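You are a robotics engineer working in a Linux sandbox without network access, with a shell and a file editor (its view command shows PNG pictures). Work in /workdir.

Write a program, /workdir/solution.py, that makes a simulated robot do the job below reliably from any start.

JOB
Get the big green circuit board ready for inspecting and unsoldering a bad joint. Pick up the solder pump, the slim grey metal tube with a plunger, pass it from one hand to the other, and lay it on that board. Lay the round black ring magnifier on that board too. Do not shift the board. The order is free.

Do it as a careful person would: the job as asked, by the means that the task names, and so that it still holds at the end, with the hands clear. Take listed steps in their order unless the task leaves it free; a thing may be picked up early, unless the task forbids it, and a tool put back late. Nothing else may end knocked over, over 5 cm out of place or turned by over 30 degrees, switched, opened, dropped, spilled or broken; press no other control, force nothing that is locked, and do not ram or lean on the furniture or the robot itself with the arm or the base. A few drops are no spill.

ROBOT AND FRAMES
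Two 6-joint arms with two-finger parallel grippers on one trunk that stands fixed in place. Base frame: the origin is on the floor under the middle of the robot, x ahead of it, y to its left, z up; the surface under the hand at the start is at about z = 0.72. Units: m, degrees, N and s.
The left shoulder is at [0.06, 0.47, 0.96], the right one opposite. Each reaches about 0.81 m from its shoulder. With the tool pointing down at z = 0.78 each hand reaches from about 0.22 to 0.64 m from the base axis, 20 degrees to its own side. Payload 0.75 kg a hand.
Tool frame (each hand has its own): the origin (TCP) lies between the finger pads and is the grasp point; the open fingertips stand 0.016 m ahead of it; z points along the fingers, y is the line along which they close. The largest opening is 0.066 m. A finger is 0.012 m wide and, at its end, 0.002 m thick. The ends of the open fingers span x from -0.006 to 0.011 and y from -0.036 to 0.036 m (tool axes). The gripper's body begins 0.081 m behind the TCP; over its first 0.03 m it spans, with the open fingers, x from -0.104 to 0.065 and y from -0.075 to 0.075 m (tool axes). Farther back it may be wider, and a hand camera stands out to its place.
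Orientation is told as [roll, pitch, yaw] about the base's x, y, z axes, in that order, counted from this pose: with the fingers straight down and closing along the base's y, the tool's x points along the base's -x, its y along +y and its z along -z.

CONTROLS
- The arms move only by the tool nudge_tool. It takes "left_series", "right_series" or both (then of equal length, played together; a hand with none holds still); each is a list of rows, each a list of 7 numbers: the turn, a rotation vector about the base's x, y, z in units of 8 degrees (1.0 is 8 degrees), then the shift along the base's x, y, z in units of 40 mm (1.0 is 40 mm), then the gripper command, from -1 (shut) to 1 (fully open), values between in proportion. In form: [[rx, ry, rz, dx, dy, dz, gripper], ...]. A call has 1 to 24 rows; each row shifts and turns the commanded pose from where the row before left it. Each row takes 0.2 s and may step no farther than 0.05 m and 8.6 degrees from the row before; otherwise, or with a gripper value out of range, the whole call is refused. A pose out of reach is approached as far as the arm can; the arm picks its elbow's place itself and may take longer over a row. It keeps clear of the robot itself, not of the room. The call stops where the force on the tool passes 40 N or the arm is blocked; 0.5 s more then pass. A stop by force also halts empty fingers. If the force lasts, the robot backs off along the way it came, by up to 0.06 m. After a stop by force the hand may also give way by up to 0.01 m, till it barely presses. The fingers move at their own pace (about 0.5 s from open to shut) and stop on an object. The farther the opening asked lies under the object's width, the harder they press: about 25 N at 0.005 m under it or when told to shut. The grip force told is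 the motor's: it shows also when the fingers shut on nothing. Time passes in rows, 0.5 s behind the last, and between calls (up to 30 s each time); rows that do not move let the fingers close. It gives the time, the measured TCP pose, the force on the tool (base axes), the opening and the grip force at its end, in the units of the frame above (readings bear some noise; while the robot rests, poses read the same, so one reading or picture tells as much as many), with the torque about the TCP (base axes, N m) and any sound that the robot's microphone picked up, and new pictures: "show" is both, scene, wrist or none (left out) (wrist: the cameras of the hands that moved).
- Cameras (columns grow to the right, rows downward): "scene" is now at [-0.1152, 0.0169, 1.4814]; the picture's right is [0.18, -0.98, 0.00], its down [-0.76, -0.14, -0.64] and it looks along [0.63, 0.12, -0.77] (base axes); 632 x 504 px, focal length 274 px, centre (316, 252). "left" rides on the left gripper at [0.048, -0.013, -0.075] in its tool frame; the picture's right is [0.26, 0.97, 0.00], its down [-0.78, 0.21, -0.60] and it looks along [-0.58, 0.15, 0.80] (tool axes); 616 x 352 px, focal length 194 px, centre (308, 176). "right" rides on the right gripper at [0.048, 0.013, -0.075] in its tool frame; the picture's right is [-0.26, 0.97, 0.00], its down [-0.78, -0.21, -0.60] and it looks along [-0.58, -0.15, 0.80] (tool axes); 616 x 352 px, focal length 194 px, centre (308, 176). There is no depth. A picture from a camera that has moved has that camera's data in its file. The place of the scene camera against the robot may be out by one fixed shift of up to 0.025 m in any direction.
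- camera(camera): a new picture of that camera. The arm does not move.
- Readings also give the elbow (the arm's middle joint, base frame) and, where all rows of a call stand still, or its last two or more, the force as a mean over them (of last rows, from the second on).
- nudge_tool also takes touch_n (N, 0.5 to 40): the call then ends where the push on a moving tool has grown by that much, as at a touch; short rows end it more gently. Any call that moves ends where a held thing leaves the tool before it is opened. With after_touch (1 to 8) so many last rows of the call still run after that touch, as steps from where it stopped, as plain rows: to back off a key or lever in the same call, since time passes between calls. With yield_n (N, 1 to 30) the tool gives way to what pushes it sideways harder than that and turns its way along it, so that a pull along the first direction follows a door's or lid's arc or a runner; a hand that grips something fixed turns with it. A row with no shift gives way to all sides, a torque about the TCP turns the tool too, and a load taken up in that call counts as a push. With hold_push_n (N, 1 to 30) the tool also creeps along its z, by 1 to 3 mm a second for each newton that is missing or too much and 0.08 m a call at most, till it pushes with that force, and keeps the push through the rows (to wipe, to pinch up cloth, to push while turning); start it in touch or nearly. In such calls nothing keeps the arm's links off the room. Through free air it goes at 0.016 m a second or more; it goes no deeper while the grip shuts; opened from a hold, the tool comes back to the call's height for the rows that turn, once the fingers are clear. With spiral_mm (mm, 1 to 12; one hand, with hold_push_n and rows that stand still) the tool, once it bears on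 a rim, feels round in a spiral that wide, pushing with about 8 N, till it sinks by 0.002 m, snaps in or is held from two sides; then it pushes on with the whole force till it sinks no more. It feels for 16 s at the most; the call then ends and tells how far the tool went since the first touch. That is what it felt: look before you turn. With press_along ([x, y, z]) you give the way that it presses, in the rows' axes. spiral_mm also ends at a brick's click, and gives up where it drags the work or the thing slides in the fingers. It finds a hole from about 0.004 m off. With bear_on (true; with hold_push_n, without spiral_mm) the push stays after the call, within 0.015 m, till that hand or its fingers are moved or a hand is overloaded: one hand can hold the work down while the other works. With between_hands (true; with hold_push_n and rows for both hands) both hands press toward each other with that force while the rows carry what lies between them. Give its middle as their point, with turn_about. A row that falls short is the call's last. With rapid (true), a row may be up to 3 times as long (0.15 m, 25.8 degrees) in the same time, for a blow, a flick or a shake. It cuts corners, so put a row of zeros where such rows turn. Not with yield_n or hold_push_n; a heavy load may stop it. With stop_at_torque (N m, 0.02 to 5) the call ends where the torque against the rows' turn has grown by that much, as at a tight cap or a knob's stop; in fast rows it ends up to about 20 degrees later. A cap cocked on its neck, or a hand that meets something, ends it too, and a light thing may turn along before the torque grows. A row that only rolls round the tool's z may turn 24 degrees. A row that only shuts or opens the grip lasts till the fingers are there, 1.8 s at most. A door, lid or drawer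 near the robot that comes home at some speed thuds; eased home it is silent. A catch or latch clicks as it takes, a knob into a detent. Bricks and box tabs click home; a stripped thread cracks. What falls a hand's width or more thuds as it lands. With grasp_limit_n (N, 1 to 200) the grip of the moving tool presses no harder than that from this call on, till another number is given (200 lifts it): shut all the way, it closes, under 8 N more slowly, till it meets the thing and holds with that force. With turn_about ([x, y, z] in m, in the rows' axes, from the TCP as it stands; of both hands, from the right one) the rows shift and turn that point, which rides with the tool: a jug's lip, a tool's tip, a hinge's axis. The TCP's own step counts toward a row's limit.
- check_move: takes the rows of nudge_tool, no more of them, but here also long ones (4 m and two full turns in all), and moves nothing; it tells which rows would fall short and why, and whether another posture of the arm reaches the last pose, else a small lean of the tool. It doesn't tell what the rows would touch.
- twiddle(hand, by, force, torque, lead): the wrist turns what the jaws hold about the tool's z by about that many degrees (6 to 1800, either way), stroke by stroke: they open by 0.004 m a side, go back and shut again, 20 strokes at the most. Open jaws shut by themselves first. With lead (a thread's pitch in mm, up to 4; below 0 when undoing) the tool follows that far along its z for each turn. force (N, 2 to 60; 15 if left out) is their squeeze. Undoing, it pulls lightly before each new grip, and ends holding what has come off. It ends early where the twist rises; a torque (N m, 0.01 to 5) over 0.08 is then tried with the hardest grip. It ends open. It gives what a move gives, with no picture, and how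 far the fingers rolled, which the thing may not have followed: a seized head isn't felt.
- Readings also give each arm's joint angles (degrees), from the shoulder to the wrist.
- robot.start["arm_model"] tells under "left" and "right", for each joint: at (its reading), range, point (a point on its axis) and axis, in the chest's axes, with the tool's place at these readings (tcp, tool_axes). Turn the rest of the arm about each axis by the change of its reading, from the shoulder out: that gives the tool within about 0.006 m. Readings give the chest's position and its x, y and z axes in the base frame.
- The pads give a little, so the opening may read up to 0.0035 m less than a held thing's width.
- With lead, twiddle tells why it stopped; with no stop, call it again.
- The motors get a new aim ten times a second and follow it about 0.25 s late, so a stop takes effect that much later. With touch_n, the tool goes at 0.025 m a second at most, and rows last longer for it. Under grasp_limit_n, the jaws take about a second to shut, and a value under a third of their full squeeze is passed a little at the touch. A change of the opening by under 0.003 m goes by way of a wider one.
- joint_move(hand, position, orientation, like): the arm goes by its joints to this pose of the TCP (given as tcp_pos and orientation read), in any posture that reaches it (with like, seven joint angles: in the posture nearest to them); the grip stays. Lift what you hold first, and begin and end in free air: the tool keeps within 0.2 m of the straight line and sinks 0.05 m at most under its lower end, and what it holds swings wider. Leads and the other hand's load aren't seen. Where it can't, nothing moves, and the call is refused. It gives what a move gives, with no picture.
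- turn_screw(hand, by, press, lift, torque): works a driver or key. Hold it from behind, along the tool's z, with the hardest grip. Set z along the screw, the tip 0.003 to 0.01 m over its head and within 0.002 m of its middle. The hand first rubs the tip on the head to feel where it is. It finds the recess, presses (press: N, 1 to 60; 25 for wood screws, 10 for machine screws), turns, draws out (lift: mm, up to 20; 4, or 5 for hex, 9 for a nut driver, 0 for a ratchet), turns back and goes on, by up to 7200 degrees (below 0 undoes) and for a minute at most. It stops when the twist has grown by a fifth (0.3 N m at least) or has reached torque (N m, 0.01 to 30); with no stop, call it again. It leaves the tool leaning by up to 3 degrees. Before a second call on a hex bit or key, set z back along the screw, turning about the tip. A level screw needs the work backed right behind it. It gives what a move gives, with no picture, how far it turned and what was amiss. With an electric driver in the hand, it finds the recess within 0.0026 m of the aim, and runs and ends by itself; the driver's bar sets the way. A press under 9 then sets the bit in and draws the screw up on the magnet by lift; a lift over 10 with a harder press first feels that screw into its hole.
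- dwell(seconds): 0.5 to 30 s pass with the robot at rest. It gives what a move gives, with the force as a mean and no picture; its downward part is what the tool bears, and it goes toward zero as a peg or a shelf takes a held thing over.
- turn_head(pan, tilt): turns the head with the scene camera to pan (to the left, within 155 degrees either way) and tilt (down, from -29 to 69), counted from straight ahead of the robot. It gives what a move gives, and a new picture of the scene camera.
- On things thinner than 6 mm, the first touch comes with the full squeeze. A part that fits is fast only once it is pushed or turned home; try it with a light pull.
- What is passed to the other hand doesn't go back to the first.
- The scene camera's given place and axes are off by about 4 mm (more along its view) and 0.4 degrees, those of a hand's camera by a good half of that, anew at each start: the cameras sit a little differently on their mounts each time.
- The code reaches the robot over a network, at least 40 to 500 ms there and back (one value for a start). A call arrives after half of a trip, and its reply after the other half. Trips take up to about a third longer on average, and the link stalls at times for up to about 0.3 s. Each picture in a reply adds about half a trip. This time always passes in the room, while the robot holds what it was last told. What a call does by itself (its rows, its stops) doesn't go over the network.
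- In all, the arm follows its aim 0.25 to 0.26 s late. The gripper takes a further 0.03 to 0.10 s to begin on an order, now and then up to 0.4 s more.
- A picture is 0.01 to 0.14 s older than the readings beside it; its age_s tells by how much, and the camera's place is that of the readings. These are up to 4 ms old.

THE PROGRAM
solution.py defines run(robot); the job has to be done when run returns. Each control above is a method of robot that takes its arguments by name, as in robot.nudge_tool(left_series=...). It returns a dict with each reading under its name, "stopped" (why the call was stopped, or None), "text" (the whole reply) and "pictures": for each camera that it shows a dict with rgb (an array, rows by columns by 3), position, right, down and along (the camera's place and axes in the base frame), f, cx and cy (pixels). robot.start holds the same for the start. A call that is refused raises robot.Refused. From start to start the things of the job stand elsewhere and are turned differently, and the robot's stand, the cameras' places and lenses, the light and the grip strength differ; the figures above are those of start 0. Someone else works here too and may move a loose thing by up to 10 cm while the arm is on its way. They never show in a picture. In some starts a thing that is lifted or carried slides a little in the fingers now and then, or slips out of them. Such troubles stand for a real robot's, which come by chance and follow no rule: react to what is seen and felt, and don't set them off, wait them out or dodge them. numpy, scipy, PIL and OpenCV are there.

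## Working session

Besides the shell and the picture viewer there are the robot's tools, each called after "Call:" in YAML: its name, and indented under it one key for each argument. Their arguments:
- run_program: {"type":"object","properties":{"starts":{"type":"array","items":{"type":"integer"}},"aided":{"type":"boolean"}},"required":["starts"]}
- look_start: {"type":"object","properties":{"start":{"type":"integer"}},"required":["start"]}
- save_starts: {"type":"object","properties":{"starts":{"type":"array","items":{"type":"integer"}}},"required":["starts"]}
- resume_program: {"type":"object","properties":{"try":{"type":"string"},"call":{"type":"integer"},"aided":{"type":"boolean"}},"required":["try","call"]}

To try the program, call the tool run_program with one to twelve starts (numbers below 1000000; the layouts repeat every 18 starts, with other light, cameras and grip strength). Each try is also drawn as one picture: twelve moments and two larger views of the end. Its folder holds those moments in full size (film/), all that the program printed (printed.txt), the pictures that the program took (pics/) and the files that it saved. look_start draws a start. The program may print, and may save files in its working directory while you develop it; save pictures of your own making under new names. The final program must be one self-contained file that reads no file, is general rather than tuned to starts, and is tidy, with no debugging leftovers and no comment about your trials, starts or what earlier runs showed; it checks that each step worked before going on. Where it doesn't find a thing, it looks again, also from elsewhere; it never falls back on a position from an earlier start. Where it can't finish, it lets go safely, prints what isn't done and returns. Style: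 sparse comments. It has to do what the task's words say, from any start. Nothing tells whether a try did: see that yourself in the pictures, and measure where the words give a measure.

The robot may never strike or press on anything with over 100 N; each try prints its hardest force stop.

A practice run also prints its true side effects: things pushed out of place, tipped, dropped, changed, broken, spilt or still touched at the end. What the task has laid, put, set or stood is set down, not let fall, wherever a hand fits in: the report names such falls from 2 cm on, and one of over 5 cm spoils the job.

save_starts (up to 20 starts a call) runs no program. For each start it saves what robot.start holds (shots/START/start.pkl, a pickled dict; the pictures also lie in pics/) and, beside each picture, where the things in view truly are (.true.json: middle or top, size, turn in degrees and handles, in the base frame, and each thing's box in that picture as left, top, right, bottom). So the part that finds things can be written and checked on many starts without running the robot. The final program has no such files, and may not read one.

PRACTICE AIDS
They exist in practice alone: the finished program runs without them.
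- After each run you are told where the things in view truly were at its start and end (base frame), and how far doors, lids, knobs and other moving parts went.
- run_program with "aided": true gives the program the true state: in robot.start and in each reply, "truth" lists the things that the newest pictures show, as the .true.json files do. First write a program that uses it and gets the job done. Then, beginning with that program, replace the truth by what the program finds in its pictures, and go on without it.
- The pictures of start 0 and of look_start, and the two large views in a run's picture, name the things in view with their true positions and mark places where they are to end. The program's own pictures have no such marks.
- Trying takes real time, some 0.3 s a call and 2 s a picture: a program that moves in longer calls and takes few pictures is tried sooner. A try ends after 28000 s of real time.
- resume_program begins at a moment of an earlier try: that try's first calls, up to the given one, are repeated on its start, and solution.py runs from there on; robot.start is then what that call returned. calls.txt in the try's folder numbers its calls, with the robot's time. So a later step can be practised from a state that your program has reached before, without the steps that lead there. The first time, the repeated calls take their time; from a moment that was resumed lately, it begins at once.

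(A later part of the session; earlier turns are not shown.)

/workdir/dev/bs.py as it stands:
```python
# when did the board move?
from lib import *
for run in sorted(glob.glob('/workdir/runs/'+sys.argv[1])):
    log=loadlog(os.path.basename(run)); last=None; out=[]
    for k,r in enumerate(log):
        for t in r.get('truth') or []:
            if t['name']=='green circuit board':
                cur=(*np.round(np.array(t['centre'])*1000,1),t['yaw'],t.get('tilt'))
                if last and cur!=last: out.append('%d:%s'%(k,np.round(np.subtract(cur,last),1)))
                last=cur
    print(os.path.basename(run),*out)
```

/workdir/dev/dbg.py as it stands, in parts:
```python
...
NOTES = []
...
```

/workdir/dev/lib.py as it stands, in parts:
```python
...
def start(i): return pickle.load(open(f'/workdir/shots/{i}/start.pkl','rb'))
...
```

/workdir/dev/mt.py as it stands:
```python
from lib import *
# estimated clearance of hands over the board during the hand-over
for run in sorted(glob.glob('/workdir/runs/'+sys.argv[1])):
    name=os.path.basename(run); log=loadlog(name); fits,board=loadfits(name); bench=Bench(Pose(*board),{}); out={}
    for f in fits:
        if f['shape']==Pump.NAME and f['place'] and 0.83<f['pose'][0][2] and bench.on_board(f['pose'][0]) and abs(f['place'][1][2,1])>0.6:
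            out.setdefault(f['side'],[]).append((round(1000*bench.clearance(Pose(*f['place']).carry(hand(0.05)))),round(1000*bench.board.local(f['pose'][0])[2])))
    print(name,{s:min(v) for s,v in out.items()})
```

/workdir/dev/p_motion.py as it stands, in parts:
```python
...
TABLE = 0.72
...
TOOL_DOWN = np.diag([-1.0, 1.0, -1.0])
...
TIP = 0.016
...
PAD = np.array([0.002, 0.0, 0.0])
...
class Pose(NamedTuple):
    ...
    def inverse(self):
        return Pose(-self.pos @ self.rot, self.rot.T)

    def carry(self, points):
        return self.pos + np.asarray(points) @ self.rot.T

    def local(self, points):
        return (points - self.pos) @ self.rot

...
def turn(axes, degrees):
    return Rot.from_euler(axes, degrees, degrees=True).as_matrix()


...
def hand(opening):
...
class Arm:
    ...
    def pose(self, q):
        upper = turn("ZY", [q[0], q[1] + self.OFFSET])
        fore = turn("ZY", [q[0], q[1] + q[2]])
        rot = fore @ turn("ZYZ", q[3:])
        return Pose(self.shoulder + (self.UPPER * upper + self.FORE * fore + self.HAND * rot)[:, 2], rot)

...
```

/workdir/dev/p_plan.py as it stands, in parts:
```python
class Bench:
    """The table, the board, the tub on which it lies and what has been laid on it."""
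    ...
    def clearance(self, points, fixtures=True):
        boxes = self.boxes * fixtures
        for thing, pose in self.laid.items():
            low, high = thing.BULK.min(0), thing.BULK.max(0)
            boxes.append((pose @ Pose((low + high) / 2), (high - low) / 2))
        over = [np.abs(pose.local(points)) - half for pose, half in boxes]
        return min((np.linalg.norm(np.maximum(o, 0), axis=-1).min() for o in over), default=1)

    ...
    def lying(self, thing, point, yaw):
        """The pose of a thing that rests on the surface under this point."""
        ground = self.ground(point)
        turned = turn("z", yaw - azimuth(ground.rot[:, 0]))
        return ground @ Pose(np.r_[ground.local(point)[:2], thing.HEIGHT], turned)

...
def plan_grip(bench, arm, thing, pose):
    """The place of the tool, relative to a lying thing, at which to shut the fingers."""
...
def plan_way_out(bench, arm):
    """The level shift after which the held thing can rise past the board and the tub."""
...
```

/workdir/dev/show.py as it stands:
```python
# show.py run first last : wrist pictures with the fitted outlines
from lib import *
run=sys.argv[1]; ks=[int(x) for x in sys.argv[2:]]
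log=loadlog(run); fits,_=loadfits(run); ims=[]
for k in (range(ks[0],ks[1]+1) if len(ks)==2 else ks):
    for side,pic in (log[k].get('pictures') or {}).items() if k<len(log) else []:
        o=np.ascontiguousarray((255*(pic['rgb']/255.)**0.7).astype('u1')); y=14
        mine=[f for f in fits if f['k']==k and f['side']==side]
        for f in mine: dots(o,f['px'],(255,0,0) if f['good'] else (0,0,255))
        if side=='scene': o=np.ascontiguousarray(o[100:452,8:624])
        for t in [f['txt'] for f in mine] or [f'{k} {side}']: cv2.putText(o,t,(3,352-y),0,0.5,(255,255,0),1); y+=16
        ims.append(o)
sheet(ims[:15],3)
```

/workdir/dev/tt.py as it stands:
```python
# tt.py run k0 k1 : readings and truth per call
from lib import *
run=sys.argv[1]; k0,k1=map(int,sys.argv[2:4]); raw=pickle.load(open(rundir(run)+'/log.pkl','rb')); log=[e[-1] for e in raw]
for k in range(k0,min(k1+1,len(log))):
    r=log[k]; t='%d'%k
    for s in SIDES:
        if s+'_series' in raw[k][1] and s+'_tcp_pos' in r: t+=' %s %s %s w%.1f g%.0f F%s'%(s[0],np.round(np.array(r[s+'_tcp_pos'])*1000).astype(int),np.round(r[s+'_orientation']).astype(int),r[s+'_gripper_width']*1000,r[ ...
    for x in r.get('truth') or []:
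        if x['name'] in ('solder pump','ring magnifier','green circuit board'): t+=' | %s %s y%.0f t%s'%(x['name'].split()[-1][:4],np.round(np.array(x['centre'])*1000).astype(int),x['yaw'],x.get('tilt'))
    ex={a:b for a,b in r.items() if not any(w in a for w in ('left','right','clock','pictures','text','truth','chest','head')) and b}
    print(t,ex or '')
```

Call:
run_program:
  starts: [38,41,51,52,53,55,58,64]
  aided: true

```text
start 38: the program ran to its end; ended at 160 s after 55 calls; force stops 0; side effects: none; picture: runs/017_start38/film.png
truly, at the start (base frame, m): solder pump middle [0.551, -0.239, 0.73], turned -76.0 degrees; green circuit board middle [0.503, -0.017, 0.785], turned -106.0 degrees; ring magnifier middle [0.409, 0.306, 0.728], turned -143.0 degrees; solder pump plunger middle [0.531, -0.159, 0.73], slid to -0.0 (shut 0.0, open 0.032); blue film capacitor middle [0.49, 0.081, 0.752], turned -49.0 degrees; black wire offcut middle [0.623, -0.164, 0.726]; open parts tub middle [0.52, 0.05, 0.755], turned -90.0 degrees; black eight microfarad capacitor middle [0.479, 0.075, 0.733], turned -89.0 degrees; brown four microfarad capacitor middle [0.57, 0.086, 0.755], turned -17.0 degrees; hand coil of solder middle [0.679, -0.181, 0.728], turned -78.0 degrees; brown five microfarad capacitor middle [0.567, 0.077, 0.734], turned -9.0 degrees; red screwdriver middle [0.813, -0.318, 0.736], turned -6.0 degrees; rusty flat file middle [0.715, -0.344, 0.726], turned 164.0 degrees
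truly, at the end (base frame, m): solder pump middle [0.456, 0.036, 0.813], turned 133.0 degrees; green circuit board middle [0.503, -0.017, 0.785], turned -106.0 degrees; ring magnifier middle [0.371, 0.009, 0.81], turned 85.0 degrees; blue film capacitor middle [0.49, 0.081, 0.752], turned -49.0 degrees; black point-three microfarad capacitor middle [0.521, 0.081, 0.732], turned -87.0 degrees; brown four microfarad capacitor middle [0.57, 0.086, 0.755], turned -17.0 degrees; open parts tub middle [0.52, 0.05, 0.755], turned -90.0 degrees; solder pump plunger middle [0.512, -0.023, 0.81], slid to -0.0 (shut 0.0, open 0.032); black wire offcut middle [0.623, -0.164, 0.726]; brown five microfarad capacitor middle [0.567, 0.077, 0.734], turned -9.0 degrees; rusty flat file middle [0.715, -0.344, 0.726], turned 164.0 degrees
truly, parts that move: solder pump plunger slides from 0 (shut) to 32 (open) mm: -0 at the start, -0 to -0 on the way, -0 at the end; solder pump button slides from 0 (shut) to 3 (open) mm: -0 at the start, -0 to -0 on the way, -0 at the end; long-nose pliers handle turns from 0 (shut) to 32 (open) degrees: -0 at the start, -0 to -0 on the way, -0 at the end

start 41: the program ran to its end; ended at 172 s after 59 calls; force stops 0; side effects: none; picture: runs/017_start41/film.png
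truly, at the start (base frame, m): solder pump middle [0.423, -0.365, 0.73], turned 32.0 degrees; green circuit board middle [0.503, -0.067, 0.785], turned -106.0 degrees; ring magnifier middle [0.399, 0.165, 0.728], turned 69.0 degrees; solder pump button middle [0.39, -0.386, 0.742], slid to -0.0 (shut 0.0, open 0.003); solder pump plunger middle [0.354, -0.409, 0.73], slid to -0.0 (shut 0.0, open 0.032); blue film capacitor middle [0.49, 0.031, 0.752], turned -49.0 degrees; black wire offcut middle [0.623, -0.214, 0.726]; open parts tub middle [0.52, 0.0, 0.755], turned -90.0 degrees; black point-three microfarad capacitor middle [0.521, 0.031, 0.732], turned -87.0 degrees; brown four microfarad capacitor middle [0.57, 0.036, 0.755], turned -17.0 degrees; hand coil of solder middle [0.679, -0.231, 0.728], turned -78.0 degrees; brown five microfarad capacitor middle [0.567, 0.027, 0.734], turned -9.0 degrees; rusty flat file middle [0.715, -0.394, 0.726], turned 164.0 degrees; red screwdriver middle [0.813, -0.368, 0.736], turned -6.0 degrees; terminal strip middle [0.777, -0.381, 0.73], turned -85.0 degrees; long-nose pliers handle middle [0.69, 0.021, 0.732], turned to -0.0 degrees (shut 0.0, open 32.0)
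truly, at the end (base frame, m): solder pump middle [0.455, -0.011, 0.812], turned 135.0 degrees; green circuit board middle [0.503, -0.067, 0.785], turned -106.0 degrees; ring magnifier middle [0.372, -0.04, 0.809], turned 150.0 degrees; solder pump plunger middle [0.513, -0.07, 0.81], slid to -0.0 (shut 0.0, open 0.032); black wire offcut middle [0.623, -0.214, 0.726]
truly, parts that move: solder pump button slides from 0 (shut) to 3 (open) mm: -0 at the start, -0 to -0 on the way, -0 at the end; solder pump plunger slides from 0 (shut) to 32 (open) mm: -0 at the start, -0 to -0 on the way, -0 at the end; long-nose pliers handle turns from 0 (shut) to 32 (open) degrees: -0 at the start, -0 to -0 on the way, -0 at the end; wire strippers handle turns from 0 (shut) to 32 (open) degrees: -0 at the start, -0 to -0 on the way, -0 at the end

start 51: the program ran to its end; ended at 199 s after 59 calls; force stops 0; side effects: none; picture: runs/017_start51/film.png
truly, at the start (base frame, m): solder pump middle [0.462, -0.215, 0.73], turned 10.0 degrees; green circuit board middle [0.503, -0.017, 0.785], turned -106.0 degrees; ring magnifier middle [0.521, 0.269, 0.728], turned -61.0 degrees; solder pump plunger middle [0.381, -0.229, 0.73], slid to -0.0 (shut 0.0, open 0.032); blue film capacitor middle [0.49, 0.081, 0.752], turned -49.0 degrees; open parts tub middle [0.52, 0.05, 0.755], turned -90.0 degrees; black point-three microfarad capacitor middle [0.521, 0.081, 0.732], turned -87.0 degrees; brown four microfarad capacitor middle [0.57, 0.086, 0.755], turned -17.0 degrees; brown five microfarad capacitor middle [0.567, 0.077, 0.734], turned -9.0 degrees; black wire offcut middle [0.623, -0.164, 0.726]
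truly, at the end (base frame, m): solder pump middle [0.449, 0.033, 0.813], turned 131.0 degrees; green circuit board middle [0.503, -0.017, 0.785], turned -106.0 degrees; ring magnifier middle [0.377, 0.01, 0.81], turned -119.0 degrees; solder pump plunger middle [0.503, -0.029, 0.811], slid to -0.0 (shut 0.0, open 0.032); blue film capacitor middle [0.49, 0.081, 0.752], turned -49.0 degrees; black wire offcut middle [0.623, -0.164, 0.726]; brown four microfarad capacitor middle [0.57, 0.086, 0.755], turned -17.0 degrees; black point-three microfarad capacitor middle [0.521, 0.081, 0.732], turned -87.0 degrees
truly, parts that move: solder pump plunger slides from 0 (shut) to 32 (open) mm: -0 at the start, -0 to -0 on the way, -0 at the end; solder pump button slides from 0 (shut) to 3 (open) mm: -0 at the start, -0 to -0 on the way, -0 at the end; long-nose pliers handle turns from 0 (shut) to 32 (open) degrees: -0 at the start, -0 to -0 on the way, -0 at the end

start 52: the program ran to its end; ended at 170 s after 55 calls; force stops 0; side effects: none; picture: runs/017_start52/film.png
truly, at the start (base frame, m): solder pump middle [0.457, -0.402, 0.73], turned 153.0 degrees; green circuit board middle [0.503, -0.067, 0.785], turned -106.0 degrees; ring magnifier middle [0.531, 0.153, 0.728], turned 25.0 degrees; blue film capacitor middle [0.49, 0.031, 0.752], turned -49.0 degrees; black eight microfarad capacitor middle [0.479, 0.025, 0.733], turned -89.0 degrees; open parts tub middle [0.52, 0.0, 0.755], turned -90.0 degrees; black point-three microfarad capacitor middle [0.521, 0.031, 0.732], turned -87.0 degrees; brown four microfarad capacitor middle [0.57, 0.036, 0.755], turned -17.0 degrees; brown five microfarad capacitor middle [0.567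, 0.027, 0.734], turned -9.0 degrees; black wire offcut middle [0.623, -0.214, 0.726]; solder pump plunger middle [0.53, -0.439, 0.73], slid to -0.0 (shut 0.0, open 0.032); hand coil of solder middle [0.679, -0.231, 0.728], turned -78.0 degrees; long-nose pliers handle middle [0.69, 0.021, 0.732], turned to -0.0 degrees (shut 0.0, open 32.0)
truly, at the end (base frame, m): solder pump middle [0.451, -0.015, 0.813], turned 128.0 degrees; green circuit board middle [0.503, -0.067, 0.785], turned -106.0 degrees; ring magnifier middle [0.371, -0.039, 0.81], turned 38.0 degrees; solder pump plunger middle [0.502, -0.079, 0.811], slid to -0.0 (shut 0.0, open 0.032); black wire offcut middle [0.623, -0.214, 0.726]; forty-seven ohm resistor middle [0.65, 0.543, 0.725], turned -82.0 degrees; blue film capacitor middle [0.49, 0.031, 0.752], turned -49.0 degrees; rusty flat file middle [0.715, -0.394, 0.726], turned 164.0 degrees; hand coil of solder middle [0.679, -0.231, 0.728], turned -78.0 degrees
truly, parts that move: solder pump plunger slides from 0 (shut) to 32 (open) mm: -0 at the start, -0 to -0 on the way, -0 at the end; long-nose pliers handle turns from 0 (shut) to 32 (open) degrees: -0 at the start, -0 to -0 on the way, -0 at the end; solder pump button slides from 0 (shut) to 3 (open) mm: -0 at the start, -0 to -0 on the way, -0 at the end; wire strippers handle turns from 0 (shut) to 32 (open) degrees: -0 at the start, -0 to -0 on the way, -0 at the end

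start 53: the program ran to its end; ended at 174 s after 59 calls; force stops 0; side effects: none; picture: runs/017_start53/film.png
truly, at the start (base frame, m): solder pump middle [0.46, -0.376, 0.73], turned -31.0 degrees; green circuit board middle [0.503, -0.067, 0.785], turned -106.0 degrees; ring magnifier middle [0.429, 0.334, 0.728], turned -44.0 degrees; solder pump button middle [0.427, -0.357, 0.742], slid to -0.0 (shut 0.0, open 0.003); solder pump plunger middle [0.39, -0.335, 0.73], slid to -0.0 (shut 0.0, open 0.032); blue film capacitor middle [0.49, 0.031, 0.752], turned -49.0 degrees; black eight microfarad capacitor middle [0.479, 0.025, 0.733], turned -89.0 degrees; black wire offcut middle [0.623, -0.214, 0.726]; open parts tub middle [0.52, 0.0, 0.755], turned -90.0 degrees; brown four microfarad capacitor middle [0.57, 0.036, 0.755], turned -17.0 degrees; brown five microfarad capacitor middle [0.567, 0.027, 0.734], turned -9.0 degrees; hand coil of solder middle [0.679, -0.231, 0.728], turned -78.0 degrees; red screwdriver middle [0.813, -0.368, 0.736], turned -6.0 degrees; rusty flat file middle [0.715, -0.394, 0.726], turned 164.0 degrees; long-nose pliers handle middle [0.69, 0.021, 0.732], turned to -0.0 degrees (shut 0.0, open 32.0); long-nose pliers middle [0.704, 0.033, 0.732], turned 92.0 degrees
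truly, at the end (base frame, m): solder pump middle [0.453, -0.013, 0.812], turned 129.0 degrees; green circuit board middle [0.503, -0.067, 0.785], turned -106.0 degrees; ring magnifier middle [0.371, -0.039, 0.809], turned 41.0 degrees; solder pump plunger middle [0.504, -0.076, 0.81], slid to -0.0 (shut 0.0, open 0.032); black wire offcut middle [0.623, -0.214, 0.726]; blue film capacitor middle [0.49, 0.031, 0.752], turned -49.0 degrees
truly, parts that move: solder pump button slides from 0 (shut) to 3 (open) mm: -0 at the start, -0 to -0 on the way, -0 at the end; solder pump plunger slides from 0 (shut) to 32 (open) mm: -0 at the start, -0 to -0 on the way, -0 at the end; long-nose pliers handle turns from 0 (shut) to 32 (open) degrees: -0 at the start, -0 to -0 on the way, -0 at the end; wire strippers handle turns from 0 (shut) to 32 (open) degrees: -0 at the start, -0 to -0 on the way, -0 at the end

start 55: the program ran to its end; ended at 222 s after 63 calls; force stops 0; side effects: pump was dropped, not set down; solder pump was let fall 7 cm into its place; picture: runs/017_start55/film.png
truly, at the start (base frame, m): solder pump middle [0.406, -0.175, 0.73], turned 145.0 degrees; green circuit board middle [0.453, -0.067, 0.785], turned -106.0 degrees; ring magnifier middle [0.431, 0.282, 0.728], turned -118.0 degrees; blue film capacitor middle [0.44, 0.031, 0.752], turned -49.0 degrees; black eight microfarad capacitor middle [0.429, 0.025, 0.733], turned -89.0 degrees; open parts tub middle [0.47, 0.0, 0.755], turned -90.0 degrees; solder pump plunger middle [0.473, -0.221, 0.73], slid to -0.0 (shut 0.0, open 0.032); brown four microfarad capacitor middle [0.52, 0.036, 0.755], turned -17.0 degrees; brown five microfarad capacitor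 middle [0.517, 0.027, 0.734], turned -9.0 degrees; black wire offcut middle [0.573, -0.214, 0.726]; hand coil of solder middle [0.629, -0.231, 0.728], turned -78.0 degrees; long-nose pliers handle middle [0.64, 0.021, 0.732], turned to -0.0 degrees (shut 0.0, open 32.0); long-nose pliers middle [0.654, 0.033, 0.732], turned 92.0 degrees
truly, at the end (base frame, m): solder pump middle [0.412, -0.165, 0.73], turned -168.0 degrees; green circuit board middle [0.453, -0.067, 0.785], turned -106.0 degrees; ring magnifier middle [0.319, -0.042, 0.81], turned 66.0 degrees; solder pump plunger middle [0.492, -0.148, 0.73], slid to -0.0 (shut 0.0, open 0.032); black wire offcut middle [0.573, -0.214, 0.726]; rusty flat file middle [0.665, -0.394, 0.726], turned 164.0 degrees; red screwdriver middle [0.763, -0.368, 0.736], turned -6.0 degrees; hand coil of solder middle [0.629, -0.231, 0.728], turned -78.0 degrees; forty-seven ohm resistor middle [0.6, 0.543, 0.725], turned -82.0 degrees; blue film capacitor middle [0.44, 0.031, 0.752], turned -49.0 degrees; two-part wire box middle [0.735, 0.377, 0.765], turned -73.0 degrees
truly, parts that move: solder pump plunger slides from 0 (shut) to 32 (open) mm: -0 at the start, -0 to -0 on the way, -0 at the end; long-nose pliers handle turns from 0 (shut) to 32 (open) degrees: -0 at the start, -0 to -0 on the way, -0 at the end; solder pump button slides from 0 (shut) to 3 (open) mm: -0 at the start, -0 to -0 on the way, -0 at the end
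Setback: stopped in row 7 (right hand): the held thing left the tool; the commanded pose is now the measured one
Setback: found no way to grip the solder pump
Setback: found no way to grip the solder pump
Setback: found no way to grip the solder pump
Setback: found no way to grip the solder pump
Setback: found no way to grip the solder pump
Setback: found no way to grip the solder pump
Setback: found no way to grip the solder pump
Setback: found no way to grip the solder pump
Setback: found no way to grip the solder pump
Setback: found no way to grip the solder pump
Setback: found no way to grip the solder pump
Not done: the solder pump does not lie on the board.

start 58: the program ran to its end; ended at 191 s after 61 calls; force stops 0; side effects: none; picture: runs/017_start58/film.png
truly, at the start (base frame, m): solder pump middle [0.51, -0.214, 0.73], turned -112.0 degrees; green circuit board middle [0.503, -0.067, 0.785], turned -106.0 degrees; ring magnifier middle [0.548, 0.157, 0.728], turned -5.0 degrees; blue film capacitor middle [0.49, 0.031, 0.752], turned -49.0 degrees; black eight microfarad capacitor middle [0.479, 0.025, 0.733], turned -89.0 degrees; brown four microfarad capacitor middle [0.57, 0.036, 0.755], turned -17.0 degrees; open parts tub middle [0.52, 0.0, 0.755], turned -90.0 degrees; black wire offcut middle [0.623, -0.214, 0.726]; long-nose pliers handle middle [0.69, 0.021, 0.732], turned to -0.0 degrees (shut 0.0, open 32.0); long-nose pliers middle [0.704, 0.033, 0.732], turned 92.0 degrees; hand coil of solder middle [0.679, -0.231, 0.728], turned -78.0 degrees; red test lead middle [0.763, 0.132, 0.74]; black test lead middle [0.766, 0.149, 0.737]; black test probe middle [0.776, 0.209, 0.731], turned -10.0 degrees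; solder wire spool middle [0.81, 0.248, 0.738], turned -80.0 degrees
truly, at the end (base frame, m): solder pump middle [0.453, -0.017, 0.813], turned 129.0 degrees; green circuit board middle [0.503, -0.067, 0.785], turned -106.0 degrees; ring magnifier middle [0.375, -0.038, 0.81], turned 30.0 degrees; solder pump plunger middle [0.504, -0.081, 0.81], slid to -0.0 (shut 0.0, open 0.032); black wire offcut middle [0.623, -0.214, 0.726]; forty-seven ohm resistor middle [0.65, 0.543, 0.725], turned -82.0 degrees
truly, parts that move: long-nose pliers handle turns from 0 (shut) to 32 (open) degrees: -0 at the start, -0 to -0 on the way, -0 at the end; solder pump plunger slides from 0 (shut) to 32 (open) mm: -0 at the start, -0 to -0 on the way, -0 at the end; solder pump button slides from 0 (shut) to 3 (open) mm: -0 at the start, -0 to -0 on the way, -0 at the end

start 64: the program ran to its end; ended at 159 s after 55 calls; force stops 0; side effects: none; picture: runs/017_start64/film.png
truly, at the start (base frame, m): solder pump middle [0.54, -0.214, 0.73], turned 173.0 degrees; green circuit board middle [0.503, -0.067, 0.785], turned -106.0 degrees; ring magnifier middle [0.355, 0.245, 0.728], turned -141.0 degrees; open parts tub middle [0.52, 0.0, 0.755], turned -90.0 degrees; blue film capacitor middle [0.49, 0.031, 0.752], turned -49.0 degrees; black eight microfarad capacitor middle [0.479, 0.025, 0.733], turned -89.0 degrees; black point-three microfarad capacitor middle [0.521, 0.031, 0.732], turned -87.0 degrees; solder pump plunger middle [0.621, -0.224, 0.731], slid to -0.0 (shut 0.0, open 0.032); black wire offcut middle [0.623, -0.214, 0.726]; brown four microfarad capacitor middle [0.57, 0.036, 0.755], turned -17.0 degrees; brown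 five microfarad capacitor middle [0.567, 0.027, 0.734], turned -9.0 degrees; hand coil of solder middle [0.679, -0.231, 0.728], turned -78.0 degrees; long-nose pliers handle middle [0.69, 0.021, 0.732], turned to -0.0 degrees (shut 0.0, open 32.0); long-nose pliers middle [0.704, 0.033, 0.732], turned 92.0 degrees
truly, at the end (base frame, m): solder pump middle [0.451, -0.016, 0.813], turned 129.0 degrees; green circuit board middle [0.503, -0.067, 0.785], turned -106.0 degrees; ring magnifier middle [0.371, -0.044, 0.81], turned 83.0 degrees; solder pump plunger middle [0.503, -0.08, 0.81], slid to -0.0 (shut 0.0, open 0.032); black wire offcut middle [0.623, -0.214, 0.726]; blue film capacitor middle [0.49, 0.031, 0.752], turned -49.0 degrees; forty-seven ohm resistor middle [0.65, 0.543, 0.725], turned -82.0 degrees
truly, parts that move: solder pump plunger slides from 0 (shut) to 32 (open) mm: -0 at the start, -0 to -0 on the way, -0 at the end; long-nose pliers handle turns from 0 (shut) to 32 (open) degrees: -0 at the start, -0 to -0 on the way, -0 at the end; solder pump button slides from 0 (shut) to 3 (open) mm: -0 at the start, -0 to -0 on the way, -0 at the end
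```

```bash
cd /workdir/dev; python mt.py '017*'; python gp.py '017*'; python bs.py '017*'; python tt.py 017_start55 8 20 | cut -c1-125; grep -v BAD ../runs/017_start55/dbg.txt | cut -c1-100 | head -40 | tail -32; python show.py 017_start55 5 7 12 18 19 20
```

```text
017_start38 {'right': (31, 60), 'left': (30, 58)}
017_start41 {'right': (29, 62), 'left': (27, 56)}
017_start51 {'right': (28, 60), 'left': (26, 55)}
017_start52 {'right': (27, 56), 'left': (25, 55)}
017_start53 {'right': (28, 57), 'left': (25, 56)}
017_start55 {}
017_start58 {'right': (27, 59), 'left': (25, 55)}
017_start64 {'right': (26, 55), 'left': (24, 54)}
017_start38 sold rest 9.3 est-true [3.1 2.5] tips 8.3 low 7.8 true gap 6.1
017_start38 ring rest 7.1 est-true [2.5 2.3] tips 7.5 low 6.0 true gap 5.0
017_start41 sold rest 8.1 est-true [ 0.3  0.7 -0.2] tips 4.5 low 4.4 true gap 7.2
017_start41 ring rest 6.1 est-true [1.2 3.2] tips 8.5 low 5.7 true gap 5.0
017_start51 sold rest 9.4 est-true [1.4 1.5] tips 7.8 low 8.0 true gap 8.0
017_start51 ring rest 7.1 est-true [1.9 2.3] tips 7.9 low 6.0 true gap 5.0
017_start52 sold rest 9.3 est-true [0.1 0.4] tips 7.4 low 6.9 true gap 8.0
017_start52 ring rest 7.1 est-true [1.7 1.3] tips 8.1 low 4.3 true gap 5.0
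017_start53 sold rest 8.2 est-true [-0.2 -0.5 -1. ] tips 6.7 low 6.8 true gap 10.1
017_start53 ring rest 6.1 est-true [2.4 2.7 2.6] tips 5.2 low 4.2 true gap 4.0
017_start55 ring rest 7.2 est-true [2.4 2.2] tips 7.4 low 7.1 true gap 6.0
017_start58 sold rest 9.4 est-true [1.1 0.7 1. ] tips 6.5 low 5.0 true gap 5.0
017_start58 ring rest 7.0 est-true [1.8 1.8] tips 7.9 low 4.9 true gap 5.0
017_start64 sold rest 9.4 est-true [-0.5 -0.4] tips 6.0 low 5.8 true gap 7.0
017_start64 ring rest 7.3 est-true [2.2 1.7] tips 7.3 low 4.6 true gap 4.0
017_start38 52:[ 0.  0.  0.  0. -1.]
017_start41 55:[ 0.  0.  0.  0. -1.]
017_start51
017_start52 52:[ 0.  0.  0.  0. -1.]
017_start53 56:[ 0.  0.  0.  0. -1.]
017_start55
017_start58
017_start64
8 r [ 425 -199  748] [ 26  12 -32] w36.2 g0 F[-11  -7   9] | pump [ 406 -175  730] y145 t0 | boar [453 -67 785] y-106 t3 | ma
9 r [ 426 -197  745] [ 26  12 -32] w28.0 g0 F[-11  -6   7] | pump [ 406 -175  730] y145 t0 | boar [453 -67 785] y-106 t3 | ma
10 r [ 427 -196  745] [ 26  12 -32] w19.1 g33 F[-10  -6   8] | pump [ 406 -175  730] y145 t1 | boar [453 -67 785] y-106 t3 | 
11 r [ 428 -211  784] [ 26  12 -32] w19.1 g33 F[  9   6 -11] | pump [ 407 -190  769] y145 t1 | boar [453 -67 785] y-106 t3 | 
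12 | pump [ 407 -190  769] y145 t1 | boar [453 -67 785] y-106 t3 | magn [431 282 728] y-118 t0 
13 r [ 428 -211  865] [ 26  12 -32] w0.1 g26 F[-2 -2  0] | pump [ 412 -165  730] y-168 t0 | boar [453 -67 785] y-106 t3 | mag
14 r [ 428 -211  865] [ 26  12 -32] w0.1 g26 F[-1 -1  1] | pump [ 412 -165  730] y-168 t0 | boar [453 -67 785] y-106 t3 | mag
15 r [ 428 -211  865] [ 26  12 -32] w35.9 g0 F[-3 -1  0] | pump [ 412 -165  730] y-168 t0 | boar [453 -67 785] y-106 t3 | mag
16 r [ 425 -238  916] [ 26  13 -32] w35.9 g0 F[  3   2 -10] | pump [ 412 -165  730] y-168 t0 | boar [453 -67 785] y-106 t3 | 
17 r [ 403 -230  872] [ 3  1 36] w66.1 g0 F[-14 -10   0] | pump [ 412 -165  730] y-168 t0 | boar [453 -67 785] y-106 t3 | mag
18 r [ 406 -228  933] [ 3  1 36] w36.0 g0 F[ -1   0 -10] | pump [ 412 -165  730] y-168 t0 | boar [453 -67 785] y-106 t3 | mag
19 r [ 399 -189  877] [ 2  0 40] w66.0 g0 F[3 1 6] | pump [ 412 -165  730] y-168 t0 | boar [453 -67 785] y-106 t3 | magn [431
20 r [ 400 -189  934] [ 3  0 41] w36.0 g0 F[ -1  -1 -10] | pump [ 412 -165  730] y-168 t0 | boar [453 -67 785] y-106 t3 | mag
   plan look there cost 2.80
4 r boar 0.66 u0.64 s0.46 z1.4 bias [-25.5   2.6  -2. ] skew [-2.  -1.   2.2]
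4 r pump 0.74 u0.22 s1.00 z1.0 at [ 378. -176.  732.] yaw -34 d [-3.7 -0.1  1.8]
4 r pump 0.75 u0.22 s1.00 z3.1 at [ 378. -176.  733.] yaw -34 d [-14.2  13.2   2.6]
   plan grip the solder pump cost 4.72
5 r boar 0.60 u0.50 s0.17 z0.7 bias [-27.9   3.5  -4.4] skew [-1.9 -0.8  2.5]
5 r pump 0.74 u0.22 s0.92 z0.7 at [ 378. -176.  732.] yaw -35 d [0.2 0.2 1.6]
6 r pump 0.74 u0.23 s0.89 z0.4 at [ 379. -176.  732.] yaw -35 d [ 0.9 -0.3  0.6]
7 r pump 0.74 u0.29 s0.86 z0.3 at [ 380. -176.  732.] yaw -34 d [ 0.7 -0.  -0.3]
  grip miss [-0.4  0.4  4.2]
  grip miss [ 0.  -0.  -0.1] [-11.0, -6.2, 7.3]
   plan lift it clear cost 0.40
12 r boar 0.54 u0.50 s0.13 z0.6 bias [-29.3   3.9  -3.9] skew [-2.  -1.   2.6]
12 r pump 0.76 u0.35 s0.62 z1.3 hold [21.1 -1.1 12.2] s 20.5 pitch -7.5 w 19.1
   plan bring the hands together cost 2.34
## SETBACK 13 stopped in row 7 (right hand): the held thing left the tool; the commanded pose is now
   plan look there cost 2.80
17 r boar 0.66 u0.80 s0.36 z1.0 bias [-24.2   5.   -5.8] skew [-2.1 -1.5  1.8]
17 r pump 0.72 u0.24 s0.98 z0.5 at [ 386. -165.  729.] yaw 13 d [ 1.3  0.8 -0.7]
17 r pump 0.62 u0.23 s0.96 z1.2 at [ 405. -162.  737.] yaw -167 d [-7.5 -4.4  6.5]
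17 r pump 0.63 u0.23 s0.96 z2.9 at [ 405. -163.  739.] yaw -167 d [-21.5  -4.7   8.7]
17 r pump 0.72 u0.24 s0.98 z2.2 at [ 386. -165.  730.] yaw 13 d [-13.4   0.7   0.4]
## SETBACK 17 found no way to grip the solder pump
   plan look there cost 2.80
19 r boar 0.64 u0.71 s0.45 z1.3 bias [-25.7   2.2  -2.9] skew [-1.9 -1.1  2. ]
19 r pump 0.73 u0.29 s1.00 z0.8 at [ 384. -167.  731.] yaw 13 d [0.  2.6 1.3]
19 r pump 0.63 u0.27 s1.00 z1.3 at [ 403. -163.  738.] yaw -167 d [-8.3 -1.1  7.8]
19 r pump 0.74 u0.29 s1.00 z2.1 at [ 384. -167.  732.] yaw 13 d [-14.6  -4.2   2.1]
## SETBACK 19 found no way to grip the solder pump
   plan look there cost 2.80
21 r boar 0.64 u0.70 s0.44 z0.2 bias [-25.6   2.1  -2.7] skew [-1.8 -1.1  2. ]
21 r pump 0.74 u0.27 s1.00 z0.9 at [ 384. -167.  732.] yaw 13 d [-4.9 -2.9  2. ]
```

View /workdir/dev/m.png

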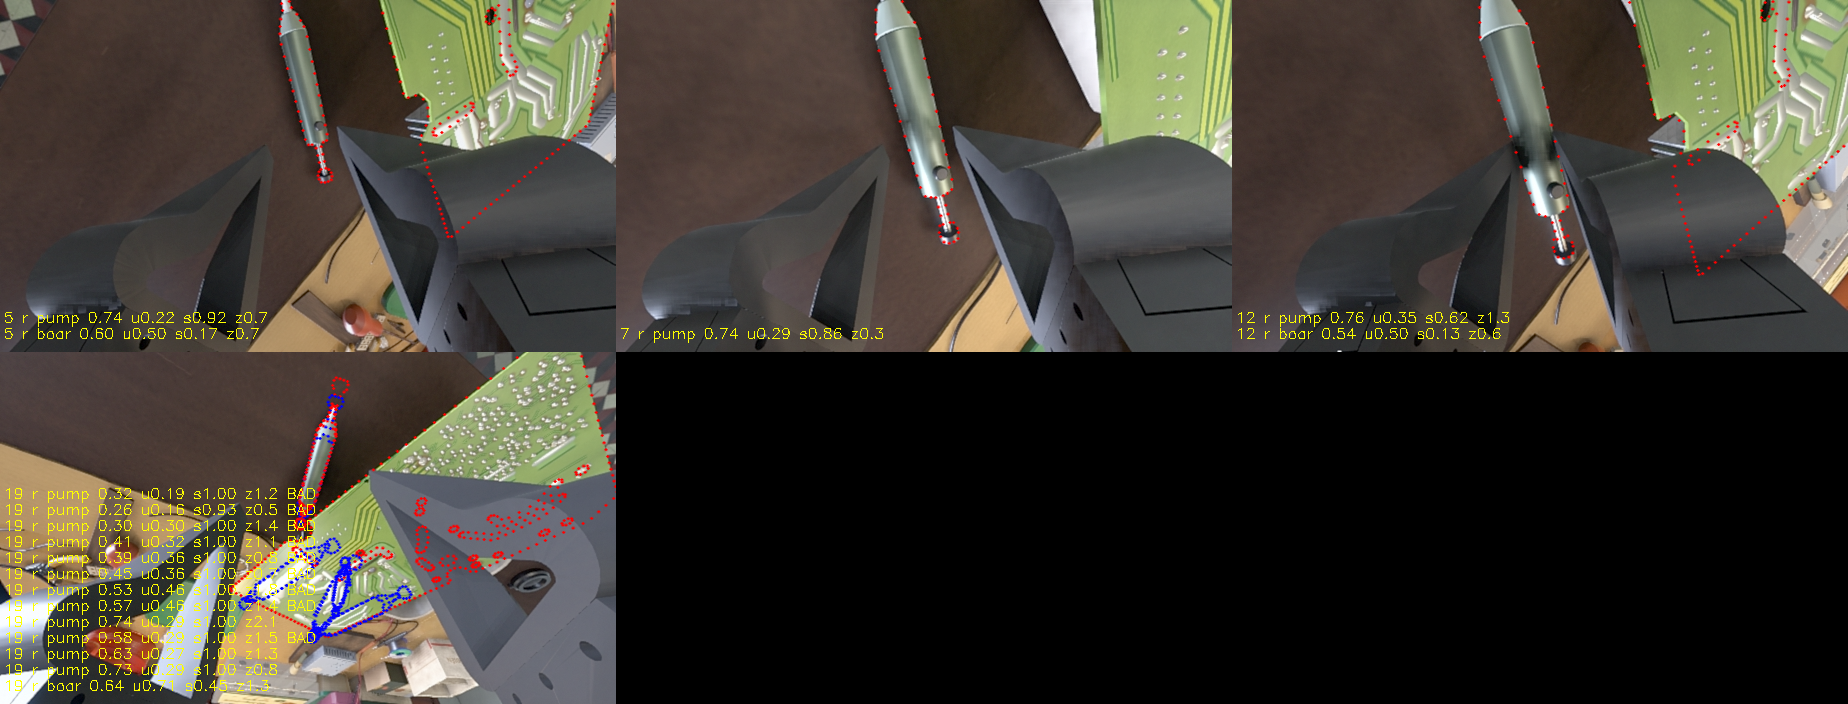

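```bash
cd /workdir/dev; cat > cov.py <<'E'
from lib import *
rng=np.random.default_rng(1); s=start(0); thing={'pump':Pump,'ring':Ring}[sys.argv[1]]; N=int(sys.argv[2]); res=[]; T=[]
while len(res)<N:
    c=np.array([rng.choice([.453,.503,.553]),rng.choice([-.017,-.067,-.117]),.801]); bench=Bench(Pose(c,turn('ZYX',[-16,1,2.5])),{})
    u,v=(rng.uniform(-.15,.1),rng.uniform(-.14,-.05)) if thing is Pump else (rng.uniform(-.2,.1),rng.uniform(0.03,.2))
    p=bench.board.carry([u,v,0]); p[2]=TABLE; pose=bench.lying(thing,p,rng.uniform(0,360))
    pts=pose.carry(thing.BULK)
    if (np.abs(bench.tub.local(pts)[:,:2]).max(1)<0.089).any() or p[0]<c[0]-.19: continue
    arm=Arm('right' if thing is Pump else 'left',s); NOTES.clear(); t0=time.time()
    under=0.088-abs(v) if thing is Pump else min(0.088-v,0.172+u)
    try:
        g=plan_grip(bench,arm,thing,pose); cost=float(NOTES[-1].split()[-1]); e=Rot.from_matrix(g.rot@TOOL_DOWN).as_euler('ZXY',degrees=True)
        arm.reading=pose@g; arm.thing=thing; arm.hold=g.inverse(); depth=TIP+g.inverse().carry(g.carry(PAD)*thing.AXIS)[2]*-1
        try: plan_way_out(bench,arm); ok=1
        except Unplanned: ok=0.5
        res.append((under,ok,cost,g.carry(PAD)[0],abs(e[2]),abs(e[1]),depth,bench.clearance((pose@g).carry(hand(thing.OPENING)))))
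    except Unplanned: res.append((under,0,*[np.nan]*6))
    T.append(time.time()-t0)
R=np.array(res)
for lo in np.arange(-.06,.05,.015):
    m=(R[:,0]>=lo)&(R[:,0]<lo+.015); g=m&(R[:,1]>0)
    if g.any(): print('under %3.0f n%3d grip %.2f out %.2f cost %.1f regrasp %.2f pitch %.0f roll %.0f depth min %.1f med %.1f clear min %.0f med %.0f'%(lo*1000,m.sum(),g.sum()/m.sum(),(R[m,1]==1).mean(),np.median(R[g,2]),(R[g,3]<.009).mean(),np.median(R[g,4]),np.median(R[g,5]),R[g,6].min()*1000,np.median(R[g,6])*1000,R[g,7].min()*1000,np.median(R[g,7])*1000))
    elif m.any(): print('under %3.0f n%3d none'%(lo*1000,m.sum()))
print('time max %.1f'%max(T))
E
python cov.py pump 200 > /tmp/a.txt & python cov.py ring 150 > /tmp/b.txt; wait; cat /tmp/a.txt /tmp/b.txt
```

```text
under -60 n 11 grip 1.00 out 1.00 cost 1.7 regrasp 0.00 pitch 18 roll 6 depth min 7.6 med 8.8 clear min 9 med 19
under -45 n 44 grip 0.98 out 0.98 cost 3.6 regrasp 0.00 pitch 18 roll 12 depth min 6.6 med 8.5 clear min 3 med 14
under -30 n 49 grip 0.53 out 0.53 cost 6.1 regrasp 0.00 pitch 18 roll 24 depth min 6.6 med 7.1 clear min 4 med 9
under -15 n 31 grip 0.42 out 0.42 cost 4.3 regrasp 0.00 pitch 30 roll 12 depth min 7.0 med 9.4 clear min 3 med 11
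under   0 n 25 grip 0.12 out 0.12 cost 4.4 regrasp 0.00 pitch 30 roll 6 depth min 10.3 med 10.3 clear min 3 med 8
under  15 n 27 none
under  30 n 13 none
time max 0.2
under -60 n  8 grip 0.88 out 0.88 cost 0.2 regrasp 1.00 pitch 18 roll 0 depth min 4.4 med 4.9 clear min 20 med 24
under -45 n  8 grip 1.00 out 1.00 cost 0.7 regrasp 1.00 pitch 21 roll 0 depth min 4.4 med 4.7 clear min 10 med 18
under -30 n 21 grip 0.90 out 0.90 cost 1.8 regrasp 1.00 pitch 21 roll 0 depth min 4.4 med 4.7 clear min 4 med 14
under -15 n 19 grip 0.47 out 0.47 cost 2.6 regrasp 1.00 pitch 21 roll 0 depth min 4.4 med 4.7 clear min 7 med 9
under   0 n  8 grip 0.25 out 0.25 cost 5.8 regrasp 1.00 pitch 22 roll 0 depth min 4.4 med 4.6 clear min 4 med 4
under  15 n 10 none
under  30 n  6 none
under  45 n  2 none
time max 0.2
```

```bash
cd /workdir; ls dev; wc -l dev/p_*.py solution.py
```

```text
bba.py
boardsfm.py
bpics.py
bs.py
bt.py
bt2.py
build.sh
cov.py
dbg.py
ds.py
ed.py
explib.py
fr.py
gp.py
kin.py
lag2.py
lag3.py
lagdata.py
lagfit.py
lib.py
lug.py
lug2.py
lug3.py
m.png
m0.png
m1.png
m2.png
mont.py
mt.py
o.png
ob.py
ob2.py
ob3.py
old
ortho.py
p_job.py
p_motion.py
p_plan.py
p_things.py
p_view.py
pdata.py
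pt.py
rec.py
sc.py
show.py
sp.py
st.py
summ.py
t.py
tt.py
u.py
v1
w.png
x_collect.py
x_depth.py
zoom.py
   361 dev/p_job.py
   274 dev/p_motion.py
   170 dev/p_plan.py
   176 dev/p_things.py
   209 dev/p_view.py
  1222 solution.py
  2412 total
```

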